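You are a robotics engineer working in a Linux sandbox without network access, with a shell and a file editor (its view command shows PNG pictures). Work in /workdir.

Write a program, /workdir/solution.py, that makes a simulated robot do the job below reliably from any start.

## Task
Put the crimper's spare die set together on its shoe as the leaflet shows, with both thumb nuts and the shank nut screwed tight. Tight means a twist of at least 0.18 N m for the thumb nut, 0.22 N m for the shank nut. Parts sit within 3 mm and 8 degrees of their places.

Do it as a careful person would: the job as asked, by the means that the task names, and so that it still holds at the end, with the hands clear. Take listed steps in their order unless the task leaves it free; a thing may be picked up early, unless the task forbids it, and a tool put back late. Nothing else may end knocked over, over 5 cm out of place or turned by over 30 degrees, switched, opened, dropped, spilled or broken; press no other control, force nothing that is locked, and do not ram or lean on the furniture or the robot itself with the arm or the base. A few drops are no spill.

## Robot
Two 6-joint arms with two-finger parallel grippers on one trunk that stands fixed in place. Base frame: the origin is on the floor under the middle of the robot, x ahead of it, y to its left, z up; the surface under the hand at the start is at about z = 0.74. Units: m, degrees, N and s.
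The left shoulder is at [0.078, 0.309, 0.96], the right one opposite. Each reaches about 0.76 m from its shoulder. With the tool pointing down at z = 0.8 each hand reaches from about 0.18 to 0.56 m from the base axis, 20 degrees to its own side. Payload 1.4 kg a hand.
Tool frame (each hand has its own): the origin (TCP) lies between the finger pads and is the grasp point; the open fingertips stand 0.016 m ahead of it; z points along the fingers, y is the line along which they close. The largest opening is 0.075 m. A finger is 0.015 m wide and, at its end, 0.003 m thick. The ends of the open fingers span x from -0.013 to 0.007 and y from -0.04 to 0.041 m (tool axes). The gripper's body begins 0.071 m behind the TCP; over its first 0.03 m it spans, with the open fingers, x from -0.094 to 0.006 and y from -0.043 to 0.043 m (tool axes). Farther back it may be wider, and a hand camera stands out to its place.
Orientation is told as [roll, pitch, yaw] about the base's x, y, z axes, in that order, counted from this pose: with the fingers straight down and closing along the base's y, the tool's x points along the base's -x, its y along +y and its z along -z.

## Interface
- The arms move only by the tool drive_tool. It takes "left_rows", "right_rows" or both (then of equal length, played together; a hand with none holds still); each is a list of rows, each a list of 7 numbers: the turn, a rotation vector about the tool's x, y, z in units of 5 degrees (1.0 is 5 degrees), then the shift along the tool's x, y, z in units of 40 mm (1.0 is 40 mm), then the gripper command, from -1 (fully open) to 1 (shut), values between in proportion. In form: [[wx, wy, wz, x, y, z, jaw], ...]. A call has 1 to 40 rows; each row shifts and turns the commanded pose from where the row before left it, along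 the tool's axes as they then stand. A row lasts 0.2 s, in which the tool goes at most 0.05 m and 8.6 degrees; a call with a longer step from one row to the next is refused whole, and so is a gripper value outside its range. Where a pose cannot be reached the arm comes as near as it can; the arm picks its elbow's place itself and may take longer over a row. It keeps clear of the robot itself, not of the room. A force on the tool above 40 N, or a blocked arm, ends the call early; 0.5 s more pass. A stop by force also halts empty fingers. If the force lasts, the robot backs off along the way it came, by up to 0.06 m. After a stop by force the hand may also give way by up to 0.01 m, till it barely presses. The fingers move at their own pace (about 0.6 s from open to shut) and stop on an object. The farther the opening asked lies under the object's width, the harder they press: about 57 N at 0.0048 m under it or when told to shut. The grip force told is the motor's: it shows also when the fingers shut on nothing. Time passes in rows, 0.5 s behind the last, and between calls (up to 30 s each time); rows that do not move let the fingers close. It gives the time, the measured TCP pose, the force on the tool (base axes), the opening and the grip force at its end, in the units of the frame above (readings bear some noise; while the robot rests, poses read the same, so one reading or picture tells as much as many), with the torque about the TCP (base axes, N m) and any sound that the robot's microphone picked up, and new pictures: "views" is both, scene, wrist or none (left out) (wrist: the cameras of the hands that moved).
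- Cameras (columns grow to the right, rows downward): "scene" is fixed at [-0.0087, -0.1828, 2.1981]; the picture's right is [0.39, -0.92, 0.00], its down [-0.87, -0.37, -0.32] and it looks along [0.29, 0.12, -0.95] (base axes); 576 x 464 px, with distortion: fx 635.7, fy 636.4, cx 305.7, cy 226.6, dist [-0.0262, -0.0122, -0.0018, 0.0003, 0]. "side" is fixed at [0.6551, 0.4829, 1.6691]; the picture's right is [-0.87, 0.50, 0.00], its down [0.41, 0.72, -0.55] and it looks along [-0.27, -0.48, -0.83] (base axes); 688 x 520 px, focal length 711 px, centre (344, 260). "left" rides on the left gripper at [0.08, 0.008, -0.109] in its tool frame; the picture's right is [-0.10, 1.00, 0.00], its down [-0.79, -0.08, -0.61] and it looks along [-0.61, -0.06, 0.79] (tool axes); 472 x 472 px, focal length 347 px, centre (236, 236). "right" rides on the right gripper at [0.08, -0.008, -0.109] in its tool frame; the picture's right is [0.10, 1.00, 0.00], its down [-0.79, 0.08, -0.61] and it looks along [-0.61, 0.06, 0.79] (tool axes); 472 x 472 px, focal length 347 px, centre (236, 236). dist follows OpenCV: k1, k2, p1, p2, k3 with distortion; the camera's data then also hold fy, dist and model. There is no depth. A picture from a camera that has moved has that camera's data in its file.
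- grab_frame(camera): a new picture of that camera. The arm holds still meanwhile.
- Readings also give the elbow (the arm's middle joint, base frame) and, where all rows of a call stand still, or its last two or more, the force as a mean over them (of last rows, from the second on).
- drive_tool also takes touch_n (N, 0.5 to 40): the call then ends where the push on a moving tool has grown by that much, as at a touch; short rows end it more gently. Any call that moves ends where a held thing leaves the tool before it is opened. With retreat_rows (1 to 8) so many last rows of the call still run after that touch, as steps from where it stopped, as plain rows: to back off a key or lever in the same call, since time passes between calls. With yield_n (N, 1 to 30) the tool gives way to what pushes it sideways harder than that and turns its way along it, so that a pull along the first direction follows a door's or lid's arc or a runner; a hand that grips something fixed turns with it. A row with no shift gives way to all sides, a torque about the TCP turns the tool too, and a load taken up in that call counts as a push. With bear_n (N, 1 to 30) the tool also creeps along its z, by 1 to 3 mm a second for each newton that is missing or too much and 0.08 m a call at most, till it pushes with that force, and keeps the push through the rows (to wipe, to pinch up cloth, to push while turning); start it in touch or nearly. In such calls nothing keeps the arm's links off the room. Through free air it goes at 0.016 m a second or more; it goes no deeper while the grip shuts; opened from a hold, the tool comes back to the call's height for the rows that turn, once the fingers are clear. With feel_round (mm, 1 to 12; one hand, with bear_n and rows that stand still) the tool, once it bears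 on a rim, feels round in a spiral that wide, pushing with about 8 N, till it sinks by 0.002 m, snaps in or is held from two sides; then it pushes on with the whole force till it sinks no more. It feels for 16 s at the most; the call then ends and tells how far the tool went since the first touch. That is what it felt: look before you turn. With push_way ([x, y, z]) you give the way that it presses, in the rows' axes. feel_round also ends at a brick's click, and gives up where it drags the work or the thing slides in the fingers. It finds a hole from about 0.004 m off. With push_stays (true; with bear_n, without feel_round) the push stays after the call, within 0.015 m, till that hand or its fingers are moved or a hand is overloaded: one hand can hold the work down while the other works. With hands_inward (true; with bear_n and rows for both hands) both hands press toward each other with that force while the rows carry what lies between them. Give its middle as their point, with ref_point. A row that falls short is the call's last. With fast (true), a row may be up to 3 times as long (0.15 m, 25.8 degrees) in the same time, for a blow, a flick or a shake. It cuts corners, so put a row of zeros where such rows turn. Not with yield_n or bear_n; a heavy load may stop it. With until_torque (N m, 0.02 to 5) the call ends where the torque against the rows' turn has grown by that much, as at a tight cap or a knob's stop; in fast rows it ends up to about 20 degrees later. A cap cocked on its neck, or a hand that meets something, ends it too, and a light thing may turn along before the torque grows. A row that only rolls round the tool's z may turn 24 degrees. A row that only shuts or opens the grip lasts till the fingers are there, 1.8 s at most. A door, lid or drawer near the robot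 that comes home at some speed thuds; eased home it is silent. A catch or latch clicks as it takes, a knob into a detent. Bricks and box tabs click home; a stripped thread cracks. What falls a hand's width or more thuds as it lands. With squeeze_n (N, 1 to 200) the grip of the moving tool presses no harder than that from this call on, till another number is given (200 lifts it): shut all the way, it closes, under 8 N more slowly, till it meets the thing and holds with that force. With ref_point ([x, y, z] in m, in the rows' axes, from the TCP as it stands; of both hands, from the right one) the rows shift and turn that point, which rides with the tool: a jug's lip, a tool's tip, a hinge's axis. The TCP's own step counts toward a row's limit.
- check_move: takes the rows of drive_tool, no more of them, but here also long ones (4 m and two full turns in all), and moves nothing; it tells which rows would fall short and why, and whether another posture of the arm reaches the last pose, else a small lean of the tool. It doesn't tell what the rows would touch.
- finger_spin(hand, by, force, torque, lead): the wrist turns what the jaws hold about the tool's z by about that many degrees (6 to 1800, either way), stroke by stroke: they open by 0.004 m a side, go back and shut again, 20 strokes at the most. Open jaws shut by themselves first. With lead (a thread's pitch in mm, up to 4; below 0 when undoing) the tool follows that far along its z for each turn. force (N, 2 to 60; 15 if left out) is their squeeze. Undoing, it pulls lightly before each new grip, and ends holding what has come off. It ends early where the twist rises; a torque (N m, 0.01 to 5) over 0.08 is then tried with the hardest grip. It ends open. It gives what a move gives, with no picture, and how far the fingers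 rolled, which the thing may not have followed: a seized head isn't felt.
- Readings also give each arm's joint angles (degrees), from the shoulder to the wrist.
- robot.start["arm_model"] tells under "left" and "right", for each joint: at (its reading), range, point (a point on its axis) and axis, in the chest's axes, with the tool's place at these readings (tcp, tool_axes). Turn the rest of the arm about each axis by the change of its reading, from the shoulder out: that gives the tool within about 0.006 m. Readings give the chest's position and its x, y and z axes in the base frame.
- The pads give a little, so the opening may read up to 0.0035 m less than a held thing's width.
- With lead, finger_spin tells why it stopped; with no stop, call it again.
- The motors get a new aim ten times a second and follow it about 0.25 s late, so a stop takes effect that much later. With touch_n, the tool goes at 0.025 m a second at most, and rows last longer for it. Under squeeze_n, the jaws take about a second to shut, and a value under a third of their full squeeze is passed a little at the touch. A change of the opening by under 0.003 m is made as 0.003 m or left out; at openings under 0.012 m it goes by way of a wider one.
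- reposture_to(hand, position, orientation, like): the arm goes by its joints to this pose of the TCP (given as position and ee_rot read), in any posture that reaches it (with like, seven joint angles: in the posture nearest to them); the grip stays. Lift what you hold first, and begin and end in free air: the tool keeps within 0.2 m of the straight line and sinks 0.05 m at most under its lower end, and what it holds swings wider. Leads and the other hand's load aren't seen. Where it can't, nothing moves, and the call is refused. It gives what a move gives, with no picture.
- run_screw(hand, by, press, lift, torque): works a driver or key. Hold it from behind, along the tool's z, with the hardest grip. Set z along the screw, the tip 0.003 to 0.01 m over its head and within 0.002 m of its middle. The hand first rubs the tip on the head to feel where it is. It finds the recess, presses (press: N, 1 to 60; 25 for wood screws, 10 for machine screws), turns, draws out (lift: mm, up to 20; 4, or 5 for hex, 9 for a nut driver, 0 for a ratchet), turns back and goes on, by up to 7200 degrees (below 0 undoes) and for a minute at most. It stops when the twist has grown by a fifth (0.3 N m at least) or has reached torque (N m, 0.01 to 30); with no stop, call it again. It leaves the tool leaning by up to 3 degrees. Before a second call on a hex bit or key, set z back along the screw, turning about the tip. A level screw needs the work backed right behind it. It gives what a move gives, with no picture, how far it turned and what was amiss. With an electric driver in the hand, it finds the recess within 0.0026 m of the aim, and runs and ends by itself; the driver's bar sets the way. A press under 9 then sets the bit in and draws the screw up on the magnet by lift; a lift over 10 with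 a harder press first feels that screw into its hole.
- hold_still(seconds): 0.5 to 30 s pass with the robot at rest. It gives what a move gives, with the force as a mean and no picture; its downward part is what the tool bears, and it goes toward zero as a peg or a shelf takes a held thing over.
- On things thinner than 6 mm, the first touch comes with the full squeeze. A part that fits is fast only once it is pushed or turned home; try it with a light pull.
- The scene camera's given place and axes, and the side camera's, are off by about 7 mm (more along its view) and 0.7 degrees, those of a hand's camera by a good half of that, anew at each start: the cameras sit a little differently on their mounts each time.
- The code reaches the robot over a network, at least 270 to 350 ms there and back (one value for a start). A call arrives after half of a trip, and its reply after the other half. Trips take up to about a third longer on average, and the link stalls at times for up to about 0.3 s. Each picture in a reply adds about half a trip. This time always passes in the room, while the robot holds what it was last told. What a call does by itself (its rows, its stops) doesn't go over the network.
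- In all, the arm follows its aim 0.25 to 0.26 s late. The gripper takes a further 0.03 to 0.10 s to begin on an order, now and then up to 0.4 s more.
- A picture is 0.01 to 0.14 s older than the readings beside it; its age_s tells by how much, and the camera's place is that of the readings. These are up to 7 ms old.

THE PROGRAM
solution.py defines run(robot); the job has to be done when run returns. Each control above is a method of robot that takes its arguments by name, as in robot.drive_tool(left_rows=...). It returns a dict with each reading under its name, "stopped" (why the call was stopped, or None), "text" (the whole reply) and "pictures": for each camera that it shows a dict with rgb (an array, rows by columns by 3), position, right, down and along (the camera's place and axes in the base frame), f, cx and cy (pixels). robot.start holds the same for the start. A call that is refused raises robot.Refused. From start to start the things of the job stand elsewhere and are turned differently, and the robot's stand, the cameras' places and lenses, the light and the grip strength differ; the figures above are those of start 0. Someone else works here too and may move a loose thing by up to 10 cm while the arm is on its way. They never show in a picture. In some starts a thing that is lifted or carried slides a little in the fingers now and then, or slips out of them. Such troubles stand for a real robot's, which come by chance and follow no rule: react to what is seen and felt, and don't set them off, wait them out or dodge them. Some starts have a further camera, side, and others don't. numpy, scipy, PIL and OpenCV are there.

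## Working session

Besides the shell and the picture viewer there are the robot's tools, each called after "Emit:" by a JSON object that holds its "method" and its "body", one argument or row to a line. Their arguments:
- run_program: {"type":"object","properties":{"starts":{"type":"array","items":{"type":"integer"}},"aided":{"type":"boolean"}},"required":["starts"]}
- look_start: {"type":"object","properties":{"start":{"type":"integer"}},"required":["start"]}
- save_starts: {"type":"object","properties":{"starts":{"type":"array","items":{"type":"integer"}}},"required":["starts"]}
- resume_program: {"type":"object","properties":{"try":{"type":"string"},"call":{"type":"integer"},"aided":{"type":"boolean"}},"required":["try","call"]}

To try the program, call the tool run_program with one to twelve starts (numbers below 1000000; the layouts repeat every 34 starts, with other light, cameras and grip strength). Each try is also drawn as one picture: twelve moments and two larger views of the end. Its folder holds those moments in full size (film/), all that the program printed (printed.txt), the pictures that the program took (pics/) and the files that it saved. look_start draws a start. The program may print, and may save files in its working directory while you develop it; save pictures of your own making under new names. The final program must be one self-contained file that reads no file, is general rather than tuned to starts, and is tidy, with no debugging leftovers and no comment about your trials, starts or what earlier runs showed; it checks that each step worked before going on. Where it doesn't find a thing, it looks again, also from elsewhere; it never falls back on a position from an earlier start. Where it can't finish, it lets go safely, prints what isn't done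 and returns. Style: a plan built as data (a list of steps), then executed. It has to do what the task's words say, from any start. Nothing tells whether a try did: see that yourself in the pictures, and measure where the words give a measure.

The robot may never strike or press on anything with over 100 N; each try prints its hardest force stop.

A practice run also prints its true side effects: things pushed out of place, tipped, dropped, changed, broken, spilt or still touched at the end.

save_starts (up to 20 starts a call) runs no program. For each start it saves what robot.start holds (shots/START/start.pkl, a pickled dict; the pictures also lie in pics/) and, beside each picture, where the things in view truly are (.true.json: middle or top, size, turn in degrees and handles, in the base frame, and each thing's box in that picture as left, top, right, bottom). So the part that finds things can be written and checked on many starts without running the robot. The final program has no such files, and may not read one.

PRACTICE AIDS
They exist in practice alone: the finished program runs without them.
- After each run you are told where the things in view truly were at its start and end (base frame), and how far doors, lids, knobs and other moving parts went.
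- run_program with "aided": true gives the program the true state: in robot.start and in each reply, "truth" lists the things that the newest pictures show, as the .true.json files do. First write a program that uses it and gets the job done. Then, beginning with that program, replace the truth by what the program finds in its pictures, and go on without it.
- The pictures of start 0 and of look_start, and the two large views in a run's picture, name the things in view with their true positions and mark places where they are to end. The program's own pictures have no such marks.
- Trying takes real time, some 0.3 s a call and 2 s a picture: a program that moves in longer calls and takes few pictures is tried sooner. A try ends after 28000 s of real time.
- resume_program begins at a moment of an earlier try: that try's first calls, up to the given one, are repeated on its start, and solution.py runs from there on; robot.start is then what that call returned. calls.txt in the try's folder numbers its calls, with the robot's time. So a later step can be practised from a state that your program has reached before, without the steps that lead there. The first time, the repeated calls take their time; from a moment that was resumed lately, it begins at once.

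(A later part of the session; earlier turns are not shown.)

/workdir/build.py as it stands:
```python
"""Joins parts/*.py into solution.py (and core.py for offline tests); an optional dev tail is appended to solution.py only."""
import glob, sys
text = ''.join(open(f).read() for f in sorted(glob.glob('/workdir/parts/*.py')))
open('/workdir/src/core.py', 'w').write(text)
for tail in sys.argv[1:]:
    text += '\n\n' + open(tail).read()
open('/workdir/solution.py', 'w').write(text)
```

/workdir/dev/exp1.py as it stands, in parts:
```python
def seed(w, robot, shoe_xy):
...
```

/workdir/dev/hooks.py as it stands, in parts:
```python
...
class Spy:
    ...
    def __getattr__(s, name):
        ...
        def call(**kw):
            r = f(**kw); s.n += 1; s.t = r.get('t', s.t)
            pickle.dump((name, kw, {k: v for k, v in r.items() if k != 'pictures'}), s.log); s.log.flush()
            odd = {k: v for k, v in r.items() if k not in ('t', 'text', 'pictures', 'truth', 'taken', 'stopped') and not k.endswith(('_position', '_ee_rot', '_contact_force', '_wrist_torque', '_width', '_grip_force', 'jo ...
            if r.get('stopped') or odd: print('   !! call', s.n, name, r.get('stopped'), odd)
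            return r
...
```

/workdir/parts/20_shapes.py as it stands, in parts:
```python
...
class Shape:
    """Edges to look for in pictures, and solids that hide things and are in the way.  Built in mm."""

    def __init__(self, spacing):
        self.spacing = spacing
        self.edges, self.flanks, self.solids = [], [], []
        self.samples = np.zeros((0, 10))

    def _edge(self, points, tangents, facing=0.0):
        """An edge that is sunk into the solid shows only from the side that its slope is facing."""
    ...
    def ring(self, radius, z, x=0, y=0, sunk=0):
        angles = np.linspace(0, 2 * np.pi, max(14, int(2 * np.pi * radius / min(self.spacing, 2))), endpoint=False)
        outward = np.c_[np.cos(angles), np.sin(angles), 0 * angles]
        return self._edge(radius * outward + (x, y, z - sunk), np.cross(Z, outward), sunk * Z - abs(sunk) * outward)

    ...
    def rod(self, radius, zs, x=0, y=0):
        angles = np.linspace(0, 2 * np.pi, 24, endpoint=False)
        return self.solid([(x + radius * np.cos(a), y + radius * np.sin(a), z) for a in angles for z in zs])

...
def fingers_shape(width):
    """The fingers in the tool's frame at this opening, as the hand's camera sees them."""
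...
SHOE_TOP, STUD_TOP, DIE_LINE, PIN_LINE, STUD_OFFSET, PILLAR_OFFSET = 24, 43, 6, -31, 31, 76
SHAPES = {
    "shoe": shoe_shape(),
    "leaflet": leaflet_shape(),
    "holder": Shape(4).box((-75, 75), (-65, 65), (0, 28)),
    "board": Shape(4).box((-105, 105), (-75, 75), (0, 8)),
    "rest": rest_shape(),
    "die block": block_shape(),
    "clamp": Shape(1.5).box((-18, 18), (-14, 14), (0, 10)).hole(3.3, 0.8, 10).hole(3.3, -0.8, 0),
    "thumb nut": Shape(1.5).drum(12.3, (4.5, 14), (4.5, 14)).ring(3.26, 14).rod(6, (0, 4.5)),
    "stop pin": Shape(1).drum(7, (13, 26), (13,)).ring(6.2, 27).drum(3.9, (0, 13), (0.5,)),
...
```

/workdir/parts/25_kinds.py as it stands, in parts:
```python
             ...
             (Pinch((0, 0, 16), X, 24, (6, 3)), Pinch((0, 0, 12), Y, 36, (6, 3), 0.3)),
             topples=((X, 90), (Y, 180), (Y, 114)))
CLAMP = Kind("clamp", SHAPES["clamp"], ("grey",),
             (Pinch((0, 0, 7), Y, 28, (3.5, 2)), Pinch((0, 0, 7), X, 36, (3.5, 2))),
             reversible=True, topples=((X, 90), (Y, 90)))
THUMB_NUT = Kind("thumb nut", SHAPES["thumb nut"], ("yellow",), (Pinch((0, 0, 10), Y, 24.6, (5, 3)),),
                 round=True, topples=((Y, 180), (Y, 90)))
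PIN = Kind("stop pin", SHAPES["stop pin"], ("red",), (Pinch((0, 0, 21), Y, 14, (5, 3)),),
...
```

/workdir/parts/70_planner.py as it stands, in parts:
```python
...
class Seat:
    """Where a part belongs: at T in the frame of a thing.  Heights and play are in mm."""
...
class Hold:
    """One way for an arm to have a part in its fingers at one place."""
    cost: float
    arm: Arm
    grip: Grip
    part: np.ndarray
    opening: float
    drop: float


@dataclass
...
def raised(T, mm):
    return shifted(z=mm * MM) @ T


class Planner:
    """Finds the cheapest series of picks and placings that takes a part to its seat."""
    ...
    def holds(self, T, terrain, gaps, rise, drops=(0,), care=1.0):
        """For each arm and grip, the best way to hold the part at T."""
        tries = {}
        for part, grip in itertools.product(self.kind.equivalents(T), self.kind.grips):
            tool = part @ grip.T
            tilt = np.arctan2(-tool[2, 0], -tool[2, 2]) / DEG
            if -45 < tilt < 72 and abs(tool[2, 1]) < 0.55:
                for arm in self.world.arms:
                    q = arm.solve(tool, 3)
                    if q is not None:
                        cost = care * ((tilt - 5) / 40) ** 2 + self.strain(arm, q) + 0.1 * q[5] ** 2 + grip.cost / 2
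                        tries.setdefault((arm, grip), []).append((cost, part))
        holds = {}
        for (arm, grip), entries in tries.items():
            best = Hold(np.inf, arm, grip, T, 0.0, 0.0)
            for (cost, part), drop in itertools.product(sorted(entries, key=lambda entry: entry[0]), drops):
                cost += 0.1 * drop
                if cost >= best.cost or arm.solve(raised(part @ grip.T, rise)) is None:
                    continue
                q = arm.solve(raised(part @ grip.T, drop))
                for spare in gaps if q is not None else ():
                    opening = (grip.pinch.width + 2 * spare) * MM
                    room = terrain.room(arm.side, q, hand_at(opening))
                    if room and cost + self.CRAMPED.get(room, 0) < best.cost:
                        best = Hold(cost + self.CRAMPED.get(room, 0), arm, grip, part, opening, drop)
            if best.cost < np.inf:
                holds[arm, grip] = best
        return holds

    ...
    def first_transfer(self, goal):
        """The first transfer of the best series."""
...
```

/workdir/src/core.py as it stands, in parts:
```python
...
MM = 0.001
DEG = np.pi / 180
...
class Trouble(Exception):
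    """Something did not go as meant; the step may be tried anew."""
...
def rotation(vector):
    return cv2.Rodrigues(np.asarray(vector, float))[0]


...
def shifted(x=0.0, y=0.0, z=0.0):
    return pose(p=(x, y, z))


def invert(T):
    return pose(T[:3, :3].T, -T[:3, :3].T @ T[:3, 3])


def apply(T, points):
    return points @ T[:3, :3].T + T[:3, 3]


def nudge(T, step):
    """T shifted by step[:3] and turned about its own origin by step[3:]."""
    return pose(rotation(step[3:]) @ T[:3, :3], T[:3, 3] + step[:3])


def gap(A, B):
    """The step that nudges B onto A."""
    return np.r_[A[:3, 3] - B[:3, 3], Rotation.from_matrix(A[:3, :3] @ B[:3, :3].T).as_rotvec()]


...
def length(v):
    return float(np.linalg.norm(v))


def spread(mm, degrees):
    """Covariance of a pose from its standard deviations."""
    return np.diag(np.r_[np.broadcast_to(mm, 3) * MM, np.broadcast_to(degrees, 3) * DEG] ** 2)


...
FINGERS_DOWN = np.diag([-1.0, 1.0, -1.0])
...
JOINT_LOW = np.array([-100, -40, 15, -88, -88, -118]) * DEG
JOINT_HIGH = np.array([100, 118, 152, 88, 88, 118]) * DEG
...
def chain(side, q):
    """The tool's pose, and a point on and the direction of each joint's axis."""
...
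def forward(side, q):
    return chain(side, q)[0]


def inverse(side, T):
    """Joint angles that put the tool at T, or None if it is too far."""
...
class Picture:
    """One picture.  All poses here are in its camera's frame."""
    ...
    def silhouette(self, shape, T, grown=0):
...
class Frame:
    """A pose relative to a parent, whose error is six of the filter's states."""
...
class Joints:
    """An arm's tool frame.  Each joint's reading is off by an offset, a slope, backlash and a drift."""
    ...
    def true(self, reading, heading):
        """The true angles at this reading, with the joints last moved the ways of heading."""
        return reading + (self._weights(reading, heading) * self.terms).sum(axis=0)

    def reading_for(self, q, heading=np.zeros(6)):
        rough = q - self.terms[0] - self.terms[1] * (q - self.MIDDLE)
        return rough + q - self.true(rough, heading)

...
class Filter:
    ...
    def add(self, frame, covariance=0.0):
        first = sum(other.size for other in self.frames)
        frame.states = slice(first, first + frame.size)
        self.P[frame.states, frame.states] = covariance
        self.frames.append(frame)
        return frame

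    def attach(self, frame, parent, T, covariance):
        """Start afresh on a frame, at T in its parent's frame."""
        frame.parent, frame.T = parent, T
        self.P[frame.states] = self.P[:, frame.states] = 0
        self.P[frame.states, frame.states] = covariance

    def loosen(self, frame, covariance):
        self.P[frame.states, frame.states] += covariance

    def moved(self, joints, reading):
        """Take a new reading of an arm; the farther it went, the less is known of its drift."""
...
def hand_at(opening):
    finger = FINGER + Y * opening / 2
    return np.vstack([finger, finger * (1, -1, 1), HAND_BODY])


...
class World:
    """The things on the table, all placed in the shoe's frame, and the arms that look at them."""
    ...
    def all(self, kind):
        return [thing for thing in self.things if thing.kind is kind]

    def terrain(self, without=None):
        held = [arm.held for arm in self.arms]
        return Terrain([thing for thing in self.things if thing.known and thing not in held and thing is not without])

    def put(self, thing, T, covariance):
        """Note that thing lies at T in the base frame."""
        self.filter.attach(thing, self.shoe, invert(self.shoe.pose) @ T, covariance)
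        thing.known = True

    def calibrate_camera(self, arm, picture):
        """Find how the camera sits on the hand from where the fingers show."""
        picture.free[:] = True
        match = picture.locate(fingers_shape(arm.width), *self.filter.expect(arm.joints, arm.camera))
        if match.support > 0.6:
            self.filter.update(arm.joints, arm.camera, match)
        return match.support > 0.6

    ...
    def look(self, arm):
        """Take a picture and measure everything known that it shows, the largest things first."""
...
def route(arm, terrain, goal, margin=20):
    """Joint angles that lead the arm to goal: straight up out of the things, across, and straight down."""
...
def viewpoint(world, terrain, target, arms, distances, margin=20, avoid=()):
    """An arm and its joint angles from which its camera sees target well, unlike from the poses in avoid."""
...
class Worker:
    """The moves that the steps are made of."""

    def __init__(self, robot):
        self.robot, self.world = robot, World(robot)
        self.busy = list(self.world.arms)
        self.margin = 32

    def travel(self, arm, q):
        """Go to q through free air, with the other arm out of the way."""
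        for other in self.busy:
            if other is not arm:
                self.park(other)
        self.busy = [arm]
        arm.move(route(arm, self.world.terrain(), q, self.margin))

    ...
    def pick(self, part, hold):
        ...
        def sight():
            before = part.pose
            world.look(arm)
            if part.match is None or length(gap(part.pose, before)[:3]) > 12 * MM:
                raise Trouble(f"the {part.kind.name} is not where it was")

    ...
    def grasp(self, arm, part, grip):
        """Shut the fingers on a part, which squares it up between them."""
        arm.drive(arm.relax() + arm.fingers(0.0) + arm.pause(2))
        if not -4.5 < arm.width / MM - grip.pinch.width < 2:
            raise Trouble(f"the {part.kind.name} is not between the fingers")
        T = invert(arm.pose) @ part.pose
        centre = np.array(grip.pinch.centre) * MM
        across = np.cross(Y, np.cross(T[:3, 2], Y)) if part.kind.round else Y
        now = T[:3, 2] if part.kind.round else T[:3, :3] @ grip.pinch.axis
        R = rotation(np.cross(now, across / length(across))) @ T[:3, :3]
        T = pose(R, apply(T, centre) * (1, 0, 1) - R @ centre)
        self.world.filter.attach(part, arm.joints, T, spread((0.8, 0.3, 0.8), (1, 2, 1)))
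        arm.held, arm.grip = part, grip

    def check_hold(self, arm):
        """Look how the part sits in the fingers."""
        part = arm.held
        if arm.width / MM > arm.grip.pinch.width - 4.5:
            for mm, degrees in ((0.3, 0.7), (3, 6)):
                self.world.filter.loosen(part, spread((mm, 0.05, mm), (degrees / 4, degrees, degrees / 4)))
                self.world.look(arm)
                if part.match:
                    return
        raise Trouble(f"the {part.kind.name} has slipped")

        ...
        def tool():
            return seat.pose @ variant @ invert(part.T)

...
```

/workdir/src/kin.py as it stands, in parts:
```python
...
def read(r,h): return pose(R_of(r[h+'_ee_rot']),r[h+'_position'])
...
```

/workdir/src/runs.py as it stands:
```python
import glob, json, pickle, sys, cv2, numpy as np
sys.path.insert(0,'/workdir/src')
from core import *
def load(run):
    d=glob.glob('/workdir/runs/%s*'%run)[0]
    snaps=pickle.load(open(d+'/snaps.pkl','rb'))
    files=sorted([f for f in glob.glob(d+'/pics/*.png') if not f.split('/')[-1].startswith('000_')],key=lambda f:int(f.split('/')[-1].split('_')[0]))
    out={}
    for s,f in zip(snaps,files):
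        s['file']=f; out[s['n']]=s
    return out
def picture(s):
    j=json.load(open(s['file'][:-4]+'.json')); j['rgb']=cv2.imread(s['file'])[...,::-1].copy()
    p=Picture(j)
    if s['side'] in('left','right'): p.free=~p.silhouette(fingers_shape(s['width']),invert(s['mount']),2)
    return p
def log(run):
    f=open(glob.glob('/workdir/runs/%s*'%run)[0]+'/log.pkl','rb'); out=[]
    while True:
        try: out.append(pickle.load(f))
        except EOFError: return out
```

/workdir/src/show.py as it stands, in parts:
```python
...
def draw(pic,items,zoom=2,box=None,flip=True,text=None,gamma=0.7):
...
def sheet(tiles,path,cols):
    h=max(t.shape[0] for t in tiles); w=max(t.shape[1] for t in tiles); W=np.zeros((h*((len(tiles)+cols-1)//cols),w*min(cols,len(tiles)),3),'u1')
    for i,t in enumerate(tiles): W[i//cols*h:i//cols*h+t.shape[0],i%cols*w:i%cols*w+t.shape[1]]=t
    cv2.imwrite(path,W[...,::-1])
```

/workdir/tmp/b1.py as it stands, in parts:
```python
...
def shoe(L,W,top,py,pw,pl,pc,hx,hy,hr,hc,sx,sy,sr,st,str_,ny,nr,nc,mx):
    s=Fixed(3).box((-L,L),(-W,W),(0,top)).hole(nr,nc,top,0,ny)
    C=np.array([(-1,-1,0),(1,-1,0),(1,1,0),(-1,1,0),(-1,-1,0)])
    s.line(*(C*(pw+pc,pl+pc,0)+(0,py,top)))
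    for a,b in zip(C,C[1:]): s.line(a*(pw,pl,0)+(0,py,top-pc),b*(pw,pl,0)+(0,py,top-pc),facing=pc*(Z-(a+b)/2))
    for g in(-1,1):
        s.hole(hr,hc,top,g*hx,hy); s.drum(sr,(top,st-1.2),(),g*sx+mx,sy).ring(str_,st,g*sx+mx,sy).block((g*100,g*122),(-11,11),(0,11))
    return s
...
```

```bash
cd /workdir; cat > parts/50_arm.py <<'E'


# ------------------------------------------------------------------ arms

def axes_pose(shot):
    u, _, vt = np.linalg.svd(np.c_[shot["right"], shot["down"], shot["along"]])
    return pose(u @ vt, shot["position"])


def read_pose(reply, side):
    R = Rotation.from_euler("xyz", reply[side + "_ee_rot"], degrees=True).as_matrix() @ FINGERS_DOWN
    return pose(R, reply[side + "_position"])


class Arm:
    """Drives one arm along paths of true joint angles.

    Its joints are springs with friction, so the commanded pose leads the wanted one by what friction,
    the load and any push take up, and by a trim for what the arm was last found to be off.
    """

    OPEN = 0.075
    FRICTION = np.array([0.23, 0.7, 0.42, 0.35, 0.36, 0.36]) * DEG
    STIFFNESS = np.array([80, 80, 80, 10, 10, 10.0])

    def __init__(self, robot, side, filter):
        self.robot, self.side, self.filter = robot, side, filter
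        self.reply, self.held, self.grip = robot.start, None, None
        self.opening, self.width = self.OPEN, robot.start[side + "_width"]
        self.joints = filter.add(Joints(side, inverse(side, read_pose(self.reply, side))), Joints.PRIOR)
        self.camera = filter.add(Frame())
        mount = invert(read_pose(self.reply, side)) @ axes_pose(robot.start["pictures"][side])
        filter.attach(self.camera, self.joints, mount, spread(3, 0.3))
        self._start_afresh()

    def _start_afresh(self):
        self.command, self.sure = read_pose(self.reply, self.side), False
        self.goal, self.lead, self.trim = self.joints.reading, np.zeros(6), np.zeros(6)

    def make_sure(self):
        """Set the commanded pose outright, so that it is known again."""
        if not self.sure:
            angles = Rotation.from_matrix(self.command[:3, :3] @ FINGERS_DOWN).as_euler("xyz", degrees=True)
            self.note(self.robot.reposture_to(hand=self.side, position=self.command[:3, 3].tolist(),
                                              orientation=angles.tolist()))
            self.sure = True

    @property
    def pose(self):
        return self.joints.pose

    @property
    def wanted(self):
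        return self.joints.true(self.goal, self.joints.heading)

    def solve(self, T, margin=1.0):
        """True joint angles for the tool at T, or None if that is not within reach by margin degrees."""
        q = inverse(self.side, T)
        if q is not None:
            reading = self.joints.reading_for(q)
            if (np.minimum(reading - JOINT_LOW, JOINT_HIGH - reading) > margin * DEG).all():
                return q
        return None

    def reach(self, T):
        q = self.solve(T)
        if q is None:
            raise Trouble(f"the {self.side} arm does not reach")
        return q

    def _rows_to(self, reading, push, twist):
        """Rows that hold the arm at reading, pressing down by push (N) and turning left by twist (N m)."""
        T, points, axes = chain(self.side, reading)
        weight = self.held.kind.weight if self.held else 0.0
        torques = np.cross(axes, T[:3, 3] - points)[:, 2] * (weight - push) + axes[:, 2] * twist
        q = reading + self.FRICTION * self.lead + self.trim + torques / self.STIFFNESS
        step = gap(forward(self.side, np.clip(q, JOINT_LOW, JOINT_HIGH)), self.command)
        count = int(max(length(step[:3]) / 0.048, length(step[3:]) / (8.3 * DEG))) + 1
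        rows = []
        for _ in range(count):
            back = self.command[:3, :3].T
            rows.append([*(back @ step[3:] / count / (5 * DEG)), *(back @ step[:3] / count / 0.04),
                         1 - 2 * self.opening / self.OPEN])
            self.command = nudge(self.command, step / count)
        self.goal = reading
        return [[float(value) for value in row] for row in rows]

    def rows(self, path, pace=1.0, push=0.0, twist=0.0):
        """Rows through the joint angles of path; at pace 1 the tool goes about 0.2 m a second."""
        rows = []
        for end in path:
            start = self.wanted
            step = gap(forward(self.side, end), forward(self.side, start))
            size = max(length(step[:3]) / 0.04, length(step[3:]) / (7 * DEG), max(abs(end - start)) / (8 * DEG))
            moving = abs(end - start) > 0.06 * DEG
            self.lead[moving] = self.joints.heading[moving] = np.sign(end - start)[moving]
            for q in np.linspace(start, end, int(size / pace) + 2)[1:]:
                rows += self._rows_to(self.joints.reading_for(q, self.joints.heading), push, twist)
        return rows

    def pause(self, count=1):
        return [[0.0] * 6 + [float(1 - 2 * self.opening / self.OPEN)]] * count

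    def fingers(self, opening):
        self.opening = min(opening, self.OPEN)
        return self.pause()

    def relax(self):
        """Rows that stop any push and leave the arm where it is."""
        self.lead, self.trim = np.zeros(6), np.zeros(6)
        return self._rows_to(self.joints.reading, self.held.kind.weight if self.held else 0.0, 0.0)

    def drive(self, rows, **options):
        for first in range(0, len(rows), 40):
            self.note(self.robot.drive_tool(**{self.side + "_rows": rows[first:first + 40]}, views="none", **options))
            if self.reply["stopped"] or any("out of reach" in key for key in self.reply):
                self._start_afresh()
                raise Trouble(f"the {self.side} arm stopped: {self.reply['stopped'] or 'out of reach'}")

    def note(self, reply):
        self.reply, self.width = reply, reply[self.side + "_width"]
        reading = inverse(self.side, read_pose(reply, self.side))
        self.filter.moved(self.joints, self.joints.reading if reading is None else reading)

    def move(self, path, pace=1.0, learn=0.0):
        """Go through free air, and add the share learn of what the arm is then off to the trim."""
        self.drive(self.rows(path, pace) + self.pause())
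        self.trim = np.clip(self.trim + learn * (self.goal - self.joints.reading), -2.5 * DEG, 2.5 * DEG)

    def picture(self):
        picture = Picture(self.robot.grab_frame(camera=self.side)["pictures"][self.side])
        picture.free = ~picture.silhouette(fingers_shape(self.width), invert(self.camera.T), 2)
        return picture
E
cat > parts/80_worker.py <<'E'


# ------------------------------------------------------------------ handling

class Worker:
    """The moves that the steps are made of."""

    SWING = np.array([0.04, 0, 0, 0, 0.04, 0.06]) * DEG

    def __init__(self, robot):
        self.robot, self.world = robot, World(robot)
        self.busy = list(self.world.arms)
        self.margin = 32

    def travel(self, arm, q):
        """Go to q through free air, with the other arm out of the way."""
        for other in self.busy:
            if other is not arm:
                self.park(other)
        self.busy = [arm]
        self.follow(arm, q)

    def follow(self, arm, q):
        if not arm.held:
            arm.make_sure()
        arm.trim = np.zeros(6)
        arm.move(route(arm, self.world.terrain(), q, self.margin))

    def park(self, arm):
        outward = 1 if arm.side == "left" else -1
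        self.follow(arm, np.array([outward * 62, 0, 100, 76, 0, 0]) * DEG)

    def view(self, target, arms=None, distances=(0.2, 0.25, 0.31, 0.38), avoid=()):
        arm, q = viewpoint(self.world, self.world.terrain(), target, arms or self.world.arms, distances,
                           self.margin, avoid)
        arm.opening = Arm.OPEN
        self.travel(arm, q)
        return arm, self.world.look(arm)

    @staticmethod
    def rise(arm, mm, pace=0.4):
        """Go straight up, or down if mm is negative."""
        T = forward(arm.side, arm.wanted)
        arm.move([arm.reach(raised(T, height)) for height in np.linspace(0, mm, int(abs(mm) / 12) + 2)[1:]], pace)

    def glide(self, arm, target, height, sight):
        """Come down to height mm above target() in stages, on a slant so that no joint has to turn back."""
        arm.move([arm.reach(raised(target(), height + above)) - self.SWING * above for above in (20, 13)], 0.5, 0.7)
        sight()
        for above in (6, 0):
            arm.move([arm.reach(raised(target(), height + above)) - self.SWING * above], 0.4, 0.6)
        sight()

    def pick(self, part, hold):
        arm, world = hold.arm, self.world
        in_part = invert(part.pose) @ hold.part @ hold.grip.T

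        def target():
            return part.pose @ in_part

        def sight():
            before = part.pose
            world.look(arm)
            if part.match is None or length(gap(part.pose, before)[:3]) > 12 * MM:
                raise Trouble(f"the {part.kind.name} is not where it was")

        fingertips = apply(target(), hand_at(hold.opening))[:, 2].min()
        clear = (apply(part.pose, part.shape.corners)[:, 2].max() - fingertips) / MM + 2
        spare = (hold.opening - hold.grip.pinch.width * MM) / 2
        arm.opening = hold.opening
        self.travel(arm, arm.reach(raised(target(), clear + 24)))
        for _ in range(3):
            self.glide(arm, target, clear, sight)
            if length(gap(arm.pose, target())[:2]) < min(spare / 3, 2 * MM):
                break
        arm.move([arm.reach(raised(target(), height)) for height in np.linspace(clear, 2, 3)[1:]], 0.4, 0.6)
        for _ in range(3):
            arm.move([arm.reach(target())], 0.4, 0.6)
            if gap(arm.pose, target())[2] < 1 * MM:
                break
        part.T = part.T @ in_part @ invert(hold.grip.T)
        self.grasp(arm, part, hold.grip)
        self.rise(arm, hold.rise)
        self.check_hold(arm)

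    def grasp(self, arm, part, grip):
        """Shut the fingers on a part, which squares it up between them."""
        arm.drive(arm.fingers(0.0) + arm.pause(2))
        if not -4.5 < arm.width / MM - grip.pinch.width < 2:
            raise Trouble(f"the {part.kind.name} is not between the fingers")
        T = invert(arm.pose) @ part.pose
        centre = np.array(grip.pinch.centre) * MM
        across = np.cross(Y, np.cross(T[:3, 2], Y)) if part.kind.round else Y
        now = T[:3, 2] if part.kind.round else T[:3, :3] @ grip.pinch.axis
        R = rotation(np.cross(now, across / length(across))) @ T[:3, :3]
        T = pose(R, apply(T, centre) * (1, 0, 1) - R @ centre)
        self.world.filter.attach(part, arm.joints, T, spread((0.8, 0.3, 0.8), (1, 2, 1)))
        arm.held, arm.grip = part, grip

    def check_hold(self, arm):
        """Look how the part sits in the fingers."""
        part = arm.held
        if arm.width / MM > arm.grip.pinch.width - 4.5:
            for mm, degrees in ((0.3, 0.7), (3, 6)):
                self.world.filter.loosen(part, spread((mm, 0.05, mm), (degrees / 4, degrees, degrees / 4)))
                self.world.look(arm)
                if part.match:
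                    return
        raise Trouble(f"the {part.kind.name} has slipped")

    def release(self, arm, opening):
        part = arm.held
        rows = arm.relax()
        self.world.put(part, part.pose, spread(1.5, 2))
        arm.held = None
        arm.drive(rows + arm.fingers(opening) + arm.pause(2))

    @staticmethod
    def stir(arm, T, radius, push):
        """Rows that circle once about T, pressing lightly."""
        angles = np.linspace(0, 2.5 * np.pi, 11)
        circle = [shifted(*(radius * MM * np.array([np.cos(a), np.sin(a)]))) @ T for a in angles] if radius else []
        return arm.rows([arm.reach(U) for U in [T, *circle, T]], 0.3, push) + arm.pause()

    def work_in(self, arm, target, lowest, note=lambda *a: 0):
        """Press the held part down to lowest mm above target(), stirring it more and more where it sticks."""
        def height():
            return gap(arm.pose, target())[2] / MM

        for radius in (0, 2, 4, 6):
            while True:
                before = height()
                arm.drive(self.stir(arm, raised(target(), max(before - 6, lowest - 3)), radius, 1.0))
                note(radius, height())
                if height() < lowest + 1:
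                    return True
                if height() > before - 1.5:
                    break
        return False
E
python - <<'E'
p='/workdir/parts/70_planner.py'; s=open(p).read()
s=s.replace("    opening: float\n    drop: float\n","    opening: float\n    drop: float\n    rise: float\n")
s=s.replace("T, 0.0, 0.0)","T, 0.0, 0.0, rise)").replace("part, opening, drop)","part, opening, drop, rise)")
open(p,'w').write(s)
p='/workdir/parts/25_kinds.py'; s=open(p).read()
s=s.replace("topples=((X, 90), (Y, 180), (Y, 114))","weight=1.8, topples=((X, 90), (Y, 180), (Y, 114))").replace("reversible=True, topples=((X, 90), (Y, 90))","reversible=True, weight=0.75, topples=((X, 90), (Y, 90))")
s=s.replace("round=True, topples=((Y, 180), (Y, 90))","round=True, weight=0.4, topples=((Y, 180), (Y, 90))")
open(p,'w').write(s)
p='/workdir/parts/20_shapes.py'; s=open(p).read()
s=s.replace('.ring(3.26, 14).rod(6, (0, 4.5))','.ring(3.26, 14).rod(7, (0, 4.5))')
open(p,'w').write(s)
E
cat >> dev/hooks.py <<'E'
U6 = np.repeat([MM, DEG], 3)
SHOES = {0.33: (0.43, -0.085), 0.284: (0.43, -0.06), 0.342: (0.43, 0.0)}
def begin(robot, shoe_xy=None):
    robot = Spy(robot); w = Worker(robot); world = w.world
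    bx = next(t['centre'][0] for t in robot.start['truth'] if t['name'] == 'die block')
    seed(w, robot, shoe_xy or SHOES.get(bx, (0.581, -0.03)))
    for arm in world.arms: world.calibrate_camera(arm, Picture(robot.start['pictures'][arm.side]))
    for arm in world.arms:
        seen = []
        for d in (0.33, 0.24):
            w.view(world.shoe.pose[:3, 3] + Z * 0.024, [arm], (d, d + .05, d + .1), seen); seen.append(arm.pose)
    w.margin = 20
    return robot, w, world
def fetch(w, part, goal):
    w.view(part.pose[:3, 3] + Z * part.kind.height / 2)
    tr = Planner(w.world, part).first_transfer(goal); arm = tr.pick.arm; tool = tr.place.part @ tr.place.grip.T
    w.pick(part, tr.pick)
    print(part.kind.name, 'call', w.robot.n, arm.side, 'direct' if tr.seat is goal else 'via', 'tilt %.0f' % (np.arctan2(-tool[2, 0], -tool[2, 2]) / DEG), 'held', arm.width, gap(part.T, invert(tr.pick.grip.T)) / U6, 'ctl', gap(arm.pose, forward(arm.side, arm.wanted))[:3] / MM)
    variant = invert(tr.seat.pose) @ tr.place.part
    target = lambda: tr.seat.pose @ variant @ invert(part.T)
    w.travel(arm, arm.reach(raised(target(), tr.seat.entry + 27)))
    return tr, arm, target
E
cat > dev/exp3.py <<'E'
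def run(robot):
    robot, w, world = begin(robot); shoe = world.shoe
    def seat(x, y, z, **k): return Seat(shoe, shifted(x * MM, y * MM, z * MM), **k)
    part = world.all(CLAMP)[0]; goal = seat(-31, DIE_LINE, 24, entry=19, drops=(0, 8, 14))
    tr, arm, target = fetch(w, part, goal)
    for k, off in enumerate([(0, 0), (1.3, 0), (0, 1.3), (-1.3, 0), (0, -1.8), (1.8, 1.8), (-2, 2), (0, 3.5), (1.3, 0), (-2, 2), (0, 0)]):
        tg = lambda: shifted(off[0] * MM, off[1] * MM) @ target()
        w.glide(arm, tg, 21.5, lambda: w.check_hold(arm))
        print('off', off, 'at', (gap(arm.pose, target()) / U6)[:5], end=' ')
        if k in (8, 9):
            d = arm.pose[:3, :3].T @ -Z
            r = robot.drive_tool(**{arm.side + '_rows': arm.pause(3)}, bear_n=5, feel_round=5, push_way=d.tolist()); arm.note(r)
            print([l for l in r['text'].split('\n') if not l.startswith(('left_', 'right_', 'chest', 'truth'))][:6]); arm._start_afresh(); ok = None
        else:
            ok = w.work_in(arm, tg, 10 if k < 10 else tr.place.drop, lambda r, h: print('r%d:%.1f' % (r, h), end=' '))
        w.check_hold(arm); print(ok, (gap(arm.pose, target()) / U6)[:5], arm.reply[arm.side + '_contact_force'])
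        if k < 10:
            arm.drive(arm.relax()); w.rise(arm, 25); arm.make_sure()
    w.release(arm, tr.place.opening); w.rise(arm, 35)
    part = world.all(THUMB_NUT)[0]; goal = seat(-31, DIE_LINE, 34, entry=9)
    tr, arm, target = fetch(w, part, goal)
    w.glide(arm, target, 11.5, lambda: w.check_hold(arm)); print('nut at', gap(arm.pose, target()) / U6)
    w.work_in(arm, target, 5, lambda r, h: print('r%d:%.1f' % (r, h), end=' '))
    w.check_hold(arm); print(robot.n, gap(arm.pose, target()) / U6)
    for k in range(4):
        r = robot.finger_spin(hand=arm.side, by=720, lead=1.0, torque=0.25); arm.note(r)
        print([l for l in r['text'].split('\n') if not l.startswith(('left_', 'right_', 'chest', 'truth'))][:6], gap(arm.pose, target()) / U6)
        if k == 0: world.put(part, goal.pose @ shifted(z=0.006), spread((.5, .5, 3), 1)); arm.held = None
        world.filter.loosen(part, spread((.1, .1, 2), .1)); world.look(arm); print('  nut', gap(part.pose, goal.pose)[:3] / MM, part.match and part.match.support)
        target = lambda T=arm.pose: T
E
python build.py dev/hooks.py dev/exp3.py
```

```text
(no output)
```

Emit:
{"method": "run_program", "body": {
  "starts": [0],
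  "aided": true
}}

```text
start 0: the program crashed; ended at 0 s after 0 calls; force stops 0; side effects: none; picture: runs/009_start0/film.png
truly, at the start (base frame, m): die block middle [0.33, -0.025, 0.751], turned -141.0 degrees; die clamp middle [0.293, -0.155, 0.745], turned 105.0 degrees; guide pillar middle [0.374, 0.202, 0.794], turned -85.0 degrees; die spring middle [0.651, 0.165, 0.762], turned 100.0 degrees; die clamp middle [0.252, -0.231, 0.745], turned -107.0 degrees; guide pillar middle [0.381, 0.112, 0.794], turned -85.0 degrees; die spring middle [0.455, 0.068, 0.762], turned 119.0 degrees; strip stop pin middle [0.434, 0.267, 0.753], turned 73.0 degrees; punch plate middle [0.528, -0.388, 0.763], turned 100.0 degrees; curling punch middle [0.255, -0.007, 0.763], turned -169.0 degrees; thumb nut middle [0.351, -0.1, 0.747], turned -93.0 degrees; thumb nut middle [0.386, -0.542, 0.747], turned 0.0 degrees; shank nut middle [0.254, -0.439, 0.757], turned -132.0 degrees; die parts board middle [0.372, -0.345, 0.744], turned -90.0 degrees; pin holder middle [0.338, 0.154, 0.754], turned -85.0 degrees; plate rest middle [0.529, -0.329, 0.747], turned -86.0 degrees
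truly, at the end (base frame, m): die block middle [0.33, -0.025, 0.751], turned -141.0 degrees; die clamp middle [0.293, -0.155, 0.745], turned 105.0 degrees; guide pillar middle [0.374, 0.202, 0.794], turned -85.0 degrees; die spring middle [0.651, 0.165, 0.762], turned 100.0 degrees; die clamp middle [0.252, -0.231, 0.745], turned -107.0 degrees; guide pillar middle [0.381, 0.112, 0.794], turned -85.0 degrees; die spring middle [0.455, 0.068, 0.762], turned 119.0 degrees; strip stop pin middle [0.434, 0.267, 0.753], turned 73.0 degrees; punch plate middle [0.528, -0.388, 0.763], turned 100.0 degrees; curling punch middle [0.255, -0.007, 0.763], turned -169.0 degrees; thumb nut middle [0.351, -0.1, 0.747], turned -93.0 degrees; thumb nut middle [0.386, -0.542, 0.747], turned 0.0 degrees; shank nut middle [0.254, -0.439, 0.757], turned -132.0 degrees; die parts board middle [0.372, -0.345, 0.744], turned -90.0 degrees; pin holder middle [0.338, 0.154, 0.754], turned -85.0 degrees; plate rest middle [0.529, -0.329, 0.747], turned -86.0 degrees
Traceback (most recent call last):
  File "solution.py", line 1421, in run
    robot, w, world = begin(robot); shoe = world.shoe
                      ~~~~~^^^^^^^
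  File "solution.py", line 1401, in begin
    seed(w, robot, shoe_xy or SHOES.get(bx, (0.581, -0.03)))
    ^^^^
NameError: name 'seed' is not defined
```

```bash
cd /workdir; sed -n '1,/^def run/p' dev/exp1.py | head -n -1 >> dev/hooks.py; cat >> build.py <<'E'
import builtins, symtable
top = symtable.symtable(text, 'solution.py', 'exec')
defined = {s.get_name() for s in top.get_symbols() if s.is_assigned() or s.is_imported() or s.is_namespace()} | set(dir(builtins))
used = set()
def walk(t):
    for s in t.get_symbols():
        if s.is_global() and s.is_referenced():
            used.add(s.get_name())
            if s.get_name() not in defined and not s.get_name().startswith('__'): print('UNDEFINED', s.get_name(), 'in', t.get_name())
    for c in t.get_children(): walk(c)
walk(top)
if len(sys.argv) == 1 and 'def run(' in text: print('unused:', sorted(defined - used - set(dir(builtins))))
E
python build.py dev/hooks.py dev/exp3.py
```

```text
(no output)
```

Emit:
{"method": "run_program", "body": {
  "starts": [0],
  "aided": true
}}

```text
start 0: the program crashed; ended at 315 s after 163 calls; force stops 0; side effects: none; picture: runs/010_start0/film.png
truly, at the start (base frame, m): die block middle [0.33, -0.025, 0.751], turned -141.0 degrees; die clamp middle [0.293, -0.155, 0.745], turned 105.0 degrees; guide pillar middle [0.374, 0.202, 0.794], turned -85.0 degrees; die spring middle [0.651, 0.165, 0.762], turned 100.0 degrees; die clamp middle [0.252, -0.231, 0.745], turned -107.0 degrees; guide pillar middle [0.381, 0.112, 0.794], turned -85.0 degrees; die spring middle [0.455, 0.068, 0.762], turned 119.0 degrees; strip stop pin middle [0.434, 0.267, 0.753], turned 73.0 degrees; punch plate middle [0.528, -0.388, 0.763], turned 100.0 degrees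; curling punch middle [0.255, -0.007, 0.763], turned -169.0 degrees; thumb nut middle [0.351, -0.1, 0.747], turned -93.0 degrees; thumb nut middle [0.386, -0.542, 0.747], turned 0.0 degrees; shank nut middle [0.254, -0.439, 0.757], turned -132.0 degrees; die parts board middle [0.372, -0.345, 0.744], turned -90.0 degrees; pin holder middle [0.338, 0.154, 0.754], turned -85.0 degrees; plate rest middle [0.529, -0.329, 0.747], turned -86.0 degrees
truly, at the end (base frame, m): die block middle [0.33, -0.025, 0.751], turned -141.0 degrees; die clamp middle [0.443, -0.031, 0.778], turned 92.0 degrees; guide pillar middle [0.374, 0.202, 0.794], turned -85.0 degrees; die spring middle [0.651, 0.165, 0.762], turned 100.0 degrees; die clamp middle [0.252, -0.231, 0.745], turned -107.0 degrees; guide pillar middle [0.381, 0.112, 0.794], turned -85.0 degrees; die spring middle [0.455, 0.068, 0.762], turned 119.0 degrees; strip stop pin middle [0.434, 0.267, 0.753], turned 73.0 degrees; punch plate middle [0.528, -0.388, 0.763], turned 100.0 degrees; curling punch middle [0.255, -0.007, 0.763], turned -169.0 degrees; thumb nut middle [0.351, -0.1, 0.747], turned -93.0 degrees; thumb nut middle [0.386, -0.542, 0.747], turned 0.0 degrees; shank nut middle [0.254, -0.439, 0.757], turned -132.0 degrees; pin holder middle [0.338, 0.154, 0.754], turned -85.0 degrees; die parts board middle [0.372, -0.345, 0.744], turned -90.0 degrees; plate rest middle [0.529, -0.329, 0.747], turned -86.0 degrees
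.46 -0.18] [0.1, 0.4, 1.3]
off (0, 3.5) at [-0.82  1.69 18.93 -0.47  0.78] r0:18.7 r2:18.9 r4:18.9 r6:19.1 False [ 3.01  4.09 19.23  0.22 -0.68] [0.9, 1.2, 2.8]
off (1.3, 0) at [ 0.73 -1.22 21.09 -0.16  0.01]    !! call 134 drive_tool stopped in row 3 (right hand): it sank and bears again, or is held from two sides; the commanded pose is now the measured one {'the right tool went since the first touch': [-0.0035, -0.0019, -0.018], 'stopped in row 3 (right hand)': 'it sank and bears again, or is held from two sides; the commanded pose is now the measured one'}
['t: 255.3', "right joints allow a turn about the tool's z of: [90.0, -150.0]", 'the right tool went since the first touch: [-0.0035, -0.0019, -0.018]', 'stopped in row 3 (right hand): it sank and bears again, or is held from two sides; the commanded pose is now the measured one']
None [-1.87 -2.55  1.12  1.69 -2.18] [-0.5, -0.7, 0.2]
off (-2, 2) at [-3.66 -0.16 20.62 -0.49  0.49]    !! call 144 drive_tool stopped in row 3 (right hand): it sank and bears again, or is held from two sides; the commanded pose is now the measured one {'the right tool went since the first touch': [0.0021, -0.0026, -0.0174], 'stopped in row 3 (right hand)': 'it sank and bears again, or is held from two sides; the commanded pose is now the measured one'}
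['t: 283.7', "right joints allow a turn about the tool's z of: [90.0, -150.0]", 'the right tool went since the first touch: [0.0021, -0.0026, -0.0174]', 'stopped in row 3 (right hand): it sank and bears again, or is held from two sides; the commanded pose is now the measured one']
None [-1.8  -2.84  1.3   3.65 -1.73] [1.4, -1.1, -0.3]
off (0, 0) at [ 1.29  1.21 21.48 -0.02 -0.16] r0:18.5 r0:18.4 r2:18.4 r4:18.5 r6:18.5 False [ 1.17  3.51 19.06  0.85 -0.39] [1.5, 1.3, 2.1]
Traceback (most recent call last):
  File "solution.py", line 1451, in run
    tr, arm, target = fetch(w, part, goal)
                      ~~~~~^^^^^^^^^^^^^^^
  File "solution.py", line 1411, in fetch
    tr = Planner(w.world, part).first_transfer(goal); arm = tr.pick.arm; tool = tr.place.part @ tr.place.grip.T
  File "solution.py", line 1159, in first_transfer
    raise Trouble(f"no way to take the {self.kind.name} to its place")
<run_path>.Trouble: no way to take the thumb nut to its place
```

```bash
cd /workdir; head -9 runs/010_start0/printed.txt | cut -c1-220; cat > tmp/s3.py <<'E'
import sys; sys.path.insert(0,'/workdir/src')
from runs import *
np.set_printoptions(linewidth=200,suppress=True,precision=2)
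run=sys.argv[1]; lo,hi=int(sys.argv[2]),int(sys.argv[3])
L=log(run); aim={}; prev={}
for n,(name,kw,r) in enumerate(L):
    if name=='reposture_to':
        side=kw['hand']; aim[side]=pose(Rotation.from_euler('xyz',kw['orientation'],degrees=True).as_matrix()@FINGERS_DOWN,kw['position'])
    elif name=='drive_tool':
        side='left' if 'left_rows' in kw else 'right'
        for row in kw[side+'_rows']: aim[side]=aim[side]@pose(rotation(np.array(row[:3])*5*DEG),np.array(row[3:6])*.04)
    else: continue
    q=inverse(side,read_pose(r,side)); qc=inverse(side,aim[side])
    if lo<=n<=hi and side in prev: print(n,'dcmd',(qc-prev[side][1])/DEG,'dq',(q-prev[side][0])/DEG,'e',(qc-q)/DEG)
    prev[side]=q,qc
    if r['stopped']: aim[side]=read_pose(r,side)
E
python tmp/s3.py 010 28 70
```

```text
clamp call 25 right direct tilt -0 held 0.0355 [ 0.41 -0.08 -1.32 -0.01  0.18 -0.23] ctl [1.33 0.35 0.42]
off (0, 0) at [ 1.51  0.22 22.64 -0.04  0.03] r0:18.9 r0:18.5 r2:18.3 r4:18.3 r6:18.8 False [ 1.22 -0.34 19.11  0.68 -0.24] [1.5, 0.9, 2.6]
off (1.3, 0) at [ 1.06 -0.7  21.91 -0.36 -0.08] r0:19.0 r0:18.9 r2:19.1 r4:19.2 r6:19.4 False [ 2.36 -0.68 19.13  0.24  0.21] [1.7, 2.0, 3.1]
off (0, 1.3) at [ 0.68  1.09 24.23  0.02 -0.21] r0:18.8 r0:18.5 r2:18.8 r4:18.9 r6:19.1 False [ 1.19  3.88 19.16  0.48 -0.25] [1.7, 0.9, 2.1]
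off (-1.3, 0) at [-1.08  0.58 23.24 -0.34 -0.32] r0:18.6 r0:18.5 r2:18.8 r4:18.9 r6:6.3 True [-1.46 -1.54  6.15 -0.19  0.43] [1.0, 1.2, -1.3]
off (0, -1.8) at [ 0.79 -2.35 22.99 -0.26 -0.16] r0:18.9 r0:18.7 r2:18.9 r4:18.8 r6:18.9 False [ 0.92 -0.58 19.02  0.66 -0.1 ] [1.0, 1.3, 2.1]
off (1.8, 1.8) at [ 1.1   0.6  19.9  -0.48  0.38] r0:18.8 r2:18.7 r4:18.7 r6:18.8 False [ 2.23  2.37 19.09  0.29  0.15] [1.6, 1.0, 4.0]
off (-2, 2) at [-0.27  3.06 24.61 -0.12 -0.43] r0:19.0 r0:18.8 r2:18.8 r4:18.8 r6:18.9 False [-0.72  0.92 18.95  0.46 -0.18] [0.1, 0.4, 1.3]
off (0, 3.5) at [-0.82  1.69 18.93 -0.47  0.78] r0:18.7 r2:18.9 r4:18.9 r6:19.1 False [ 3.01  4.09 19.23  0.22 -0.68] [0.9, 1.2, 2.8]
29 dcmd [ 0.29  0.55  0.76 -1.33 -0.12  0.57] dq [ 0.12  1.35 -0.11 -0.45 -0.01  0.51] e [ 0.15  0.39  0.39 -0.65  0.15  0.27]
30 dcmd [ 0.29 -0.02  1.12 -1.54  0.14  0.37] dq [ 0.37  0.03  0.53 -1.38  0.04  0.29] e [ 0.08  0.33  0.97 -0.81  0.26  0.36]
32 dcmd [ 0.07  0.23  1.57 -1.71 -0.13  0.07] dq [ 0.06 -0.04  0.92 -0.98 -0.05  0.07] e [ 0.08  0.59  1.63 -1.54  0.17  0.36]
33 dcmd [-0.    0.24  0.4  -0.65 -0.   -0.  ] dq [-0.   -0.02  0.14 -0.11 -0.   -0.  ] e [ 0.09  0.86  1.89 -2.07  0.17  0.36]
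34 dcmd [-0.76 -1.41  0.04 -0.07  0.   -0.92] dq [-0.42 -0.71  1.3  -1.14  0.38 -0.21] e [-0.25  0.15  0.63 -1.   -0.21 -0.35]
35 dcmd [-0.    0.01  0.02 -0.03 -0.   -0.  ] dq [-0.06  0.47 -0.87  0.67  0.14 -0.07] e [-0.18 -0.31  1.52 -1.7  -0.35 -0.28]
36 dcmd [-0. -0. -0. -0. -0. -0.] dq [-0.07 -0.78  1.36 -1.03 -0.01  0.04] e [-0.12  0.47  0.16 -0.67 -0.34 -0.32]
38 dcmd [ 0.12 -0.47 -0.16  0.67  0.34  0.32] dq [ 0.12  0.14 -0.2   0.28  0.01  0.11] e [-0.12 -0.14  0.2  -0.28 -0.01 -0.11]
39 dcmd [-0.01 -2.21 -3.81  5.19  0.1  -0.  ] dq [-0.13 -0.25 -3.55  4.56  0.06 -0.05] e [ 0.01 -2.09 -0.05  0.34  0.03 -0.07]
40 dcmd [ 0.2   2.75  0.49 -1.2  -0.64 -0.19] dq [-0.01 -0.05  0.6  -1.15 -0.79 -0.4 ] e [ 0.22  0.71 -0.16  0.29  0.17  0.14]
42 dcmd [ 0.28  0.41  0.75 -1.09  0.11  0.17] dq [ 0.26  0.33  0.85 -1.05 -0.04  0.16] e [ 0.24  0.79 -0.27  0.25  0.32  0.16]
43 dcmd [ 0.25  0.42  0.59 -1.02  0.28  0.33] dq [ 0.36  0.46  0.55 -0.87 -0.03  0.26] e [ 0.13  0.75 -0.22  0.1   0.63  0.23]
45 dcmd [-0.03  0.68  0.83 -1.39  0.08  0.02] dq [-0.04  0.36 -0.   -0.31  0.13 -0.04] e [ 0.14  1.07  0.62 -0.97  0.57  0.3 ]
46 dcmd [-0.    0.19  0.31 -0.5  -0.   -0.  ] dq [ 0.01  0.02 -0.02 -0.    0.    0.01] e [ 0.13  1.24  0.95 -1.48  0.57  0.29]
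47 dcmd [-0.76 -1.41  0.01 -0.02  0.   -0.87] dq [-0.5  -0.23  0.4  -0.4   0.66 -0.29] e [-0.13  0.06  0.56 -1.09 -0.08 -0.3 ]
48 dcmd [-0.   -0.02 -0.02  0.04 -0.   -0.  ] dq [ 0.03  0.65 -1.24  0.9   0.06  0.12] e [-0.16 -0.61  1.78 -1.96 -0.14 -0.42]
49 dcmd [-0.01 -0.01 -0.01  0.01 -0.   -0.  ] dq [-0.05 -0.5   0.86 -0.71 -0.19 -0.15] e [-0.11 -0.11  0.91 -1.23  0.05 -0.27]
51 dcmd [ 0.11  0.11 -0.91  1.23 -0.05  0.27] dq [ 0.15 -0.05  0.09  0.09 -0.04  0.05] e [-0.15  0.05 -0.09 -0.09  0.04 -0.05]
52 dcmd [-0.01 -2.13 -3.93  5.25  0.1  -0.01] dq [-0.18 -0.65 -3.29  4.48  0.05 -0.09] e [ 0.01 -1.43 -0.73  0.67  0.08  0.03]
53 dcmd [ 0.42  1.34  3.14 -3.05 -0.5   0.26] dq [ 0.25 -0.08  1.88 -2.01 -0.67  0.05] e [ 0.19 -0.    0.52 -0.37  0.26  0.23]
55 dcmd [ 0.24 -0.01  1.13 -1.34  0.08  0.32] dq [ 0.09 -0.15  1.77 -1.81  0.13 -0.01] e [ 0.33  0.13 -0.12  0.1   0.21  0.56]
56 dcmd [ 0.32  0.33  0.38 -0.84  0.18  0.53] dq [ 0.37  0.05  0.02 -0.58  0.1   0.68] e [ 0.28  0.4   0.24 -0.16  0.29  0.42]
58 dcmd [ 0.03  0.68  0.59 -1.02 -0.06 -0.01] dq [ 0.18  0.15  0.97 -0.94 -0.12  0.18] e [ 0.13  0.93 -0.14 -0.23  0.36  0.24]
59 dcmd [-0.    0.35  0.58 -0.94 -0.   -0.  ] dq [-0.01  0.12 -0.17  0.04 -0.   -0.01] e [ 0.14  1.15  0.61 -1.21  0.35  0.24]
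60 dcmd [-0.75 -1.4   0.03 -0.05 -0.   -0.84] dq [-0.47  0.11 -0.29  0.17  0.44 -0.37] e [-0.14 -0.36  0.93 -1.43 -0.08 -0.22]
61 dcmd [-0.   -0.02 -0.03  0.05 -0.   -0.  ] dq [ 0.05  0.32 -0.65  0.24 -0.04  0.25] e [-0.19 -0.69  1.55 -1.62 -0.04 -0.47]
62 dcmd [-0.   -0.01 -0.01  0.02 -0.   -0.  ] dq [ 0.02 -0.25  0.41 -0.56  0.12 -0.07] e [-0.22 -0.45  1.13 -1.05 -0.16 -0.4 ]
64 dcmd [ 0.22  0.45 -1.13  1.05  0.16  0.4 ] dq [ 0.04  0.11 -0.19  0.17  0.05  0.04] e [-0.04 -0.11  0.19 -0.17 -0.05 -0.04]
65 dcmd [-0.01 -2.16 -3.88  5.22  0.1  -0.01] dq [-0.07 -0.1  -3.79  4.79  0.03 -0.09] e [ 0.02 -2.17  0.1   0.26  0.03  0.04]
66 dcmd [-0.14  1.07  3.74 -2.86 -0.46 -0.48] dq [-0.31 -0.85  2.79 -2.09 -0.79 -0.61] e [ 0.2  -0.25  1.05 -0.51  0.36  0.18]
68 dcmd [ 0.25 -0.19  1.53 -1.59  0.22  0.26] dq [ 0.09 -0.11  1.87 -1.8   0.09 -0.01] e [ 0.35 -0.33  0.71 -0.29  0.48  0.44]
69 dcmd [ 0.32  0.17  0.64 -1.01  0.3   0.49] dq [ 0.64 -0.07  0.32 -0.66 -0.08  0.54] e [ 0.04 -0.09  1.03 -0.64  0.86  0.39]
```

```bash
cd /workdir; python - <<'E'
import sys; sys.path.insert(0,'/workdir/src')
from runs import *
import show
S=load('010'); print(list(S))
tiles=[]
for n in (31,37,[k for k in S if k>78][0],135):
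    s=S[n]; p=picture(s); back=invert(s['camera']); things=[(SHAPES[t[0]],back@t[2]) for t in s['things'] if t[1]]
    tiles.append(show.draw(p,[(a,b,(0,255,0),[t for t in things if t[1] is not b]) for a,b in things],3,text=str(n))[450:1200,200:1250])
    print(n,[(t[0],t[3] and round(t[3],2)) for t in s['things'] if t[3]])
show.sheet(tiles,'tmp/m.png',2)
E
```

```text
[5, 7, 10, 12, 14, 17, 20, 25, 28, 31, 37, 41, 44, 50, 54, 57, 63, 67, 70, 76, 80, 83, 89, 93, 96, 101, 105, 108, 114, 118, 121, 126, 130, 133, 135, 140, 143, 145, 150, 153, 159, 163]
31 [('shoe', np.float64(0.8)), ('spring', np.float64(0.76)), ('clamp', np.float64(0.83))]
37 [('shoe', np.float64(0.79)), ('spring', np.float64(0.76)), ('clamp', np.float64(0.83))]
80 [('shoe', np.float64(0.82)), ('spring', np.float64(0.8)), ('clamp', np.float64(0.83))]
135 [('shoe', np.float64(0.82)), ('spring', np.float64(0.77)), ('clamp', np.float64(0.85))]
```

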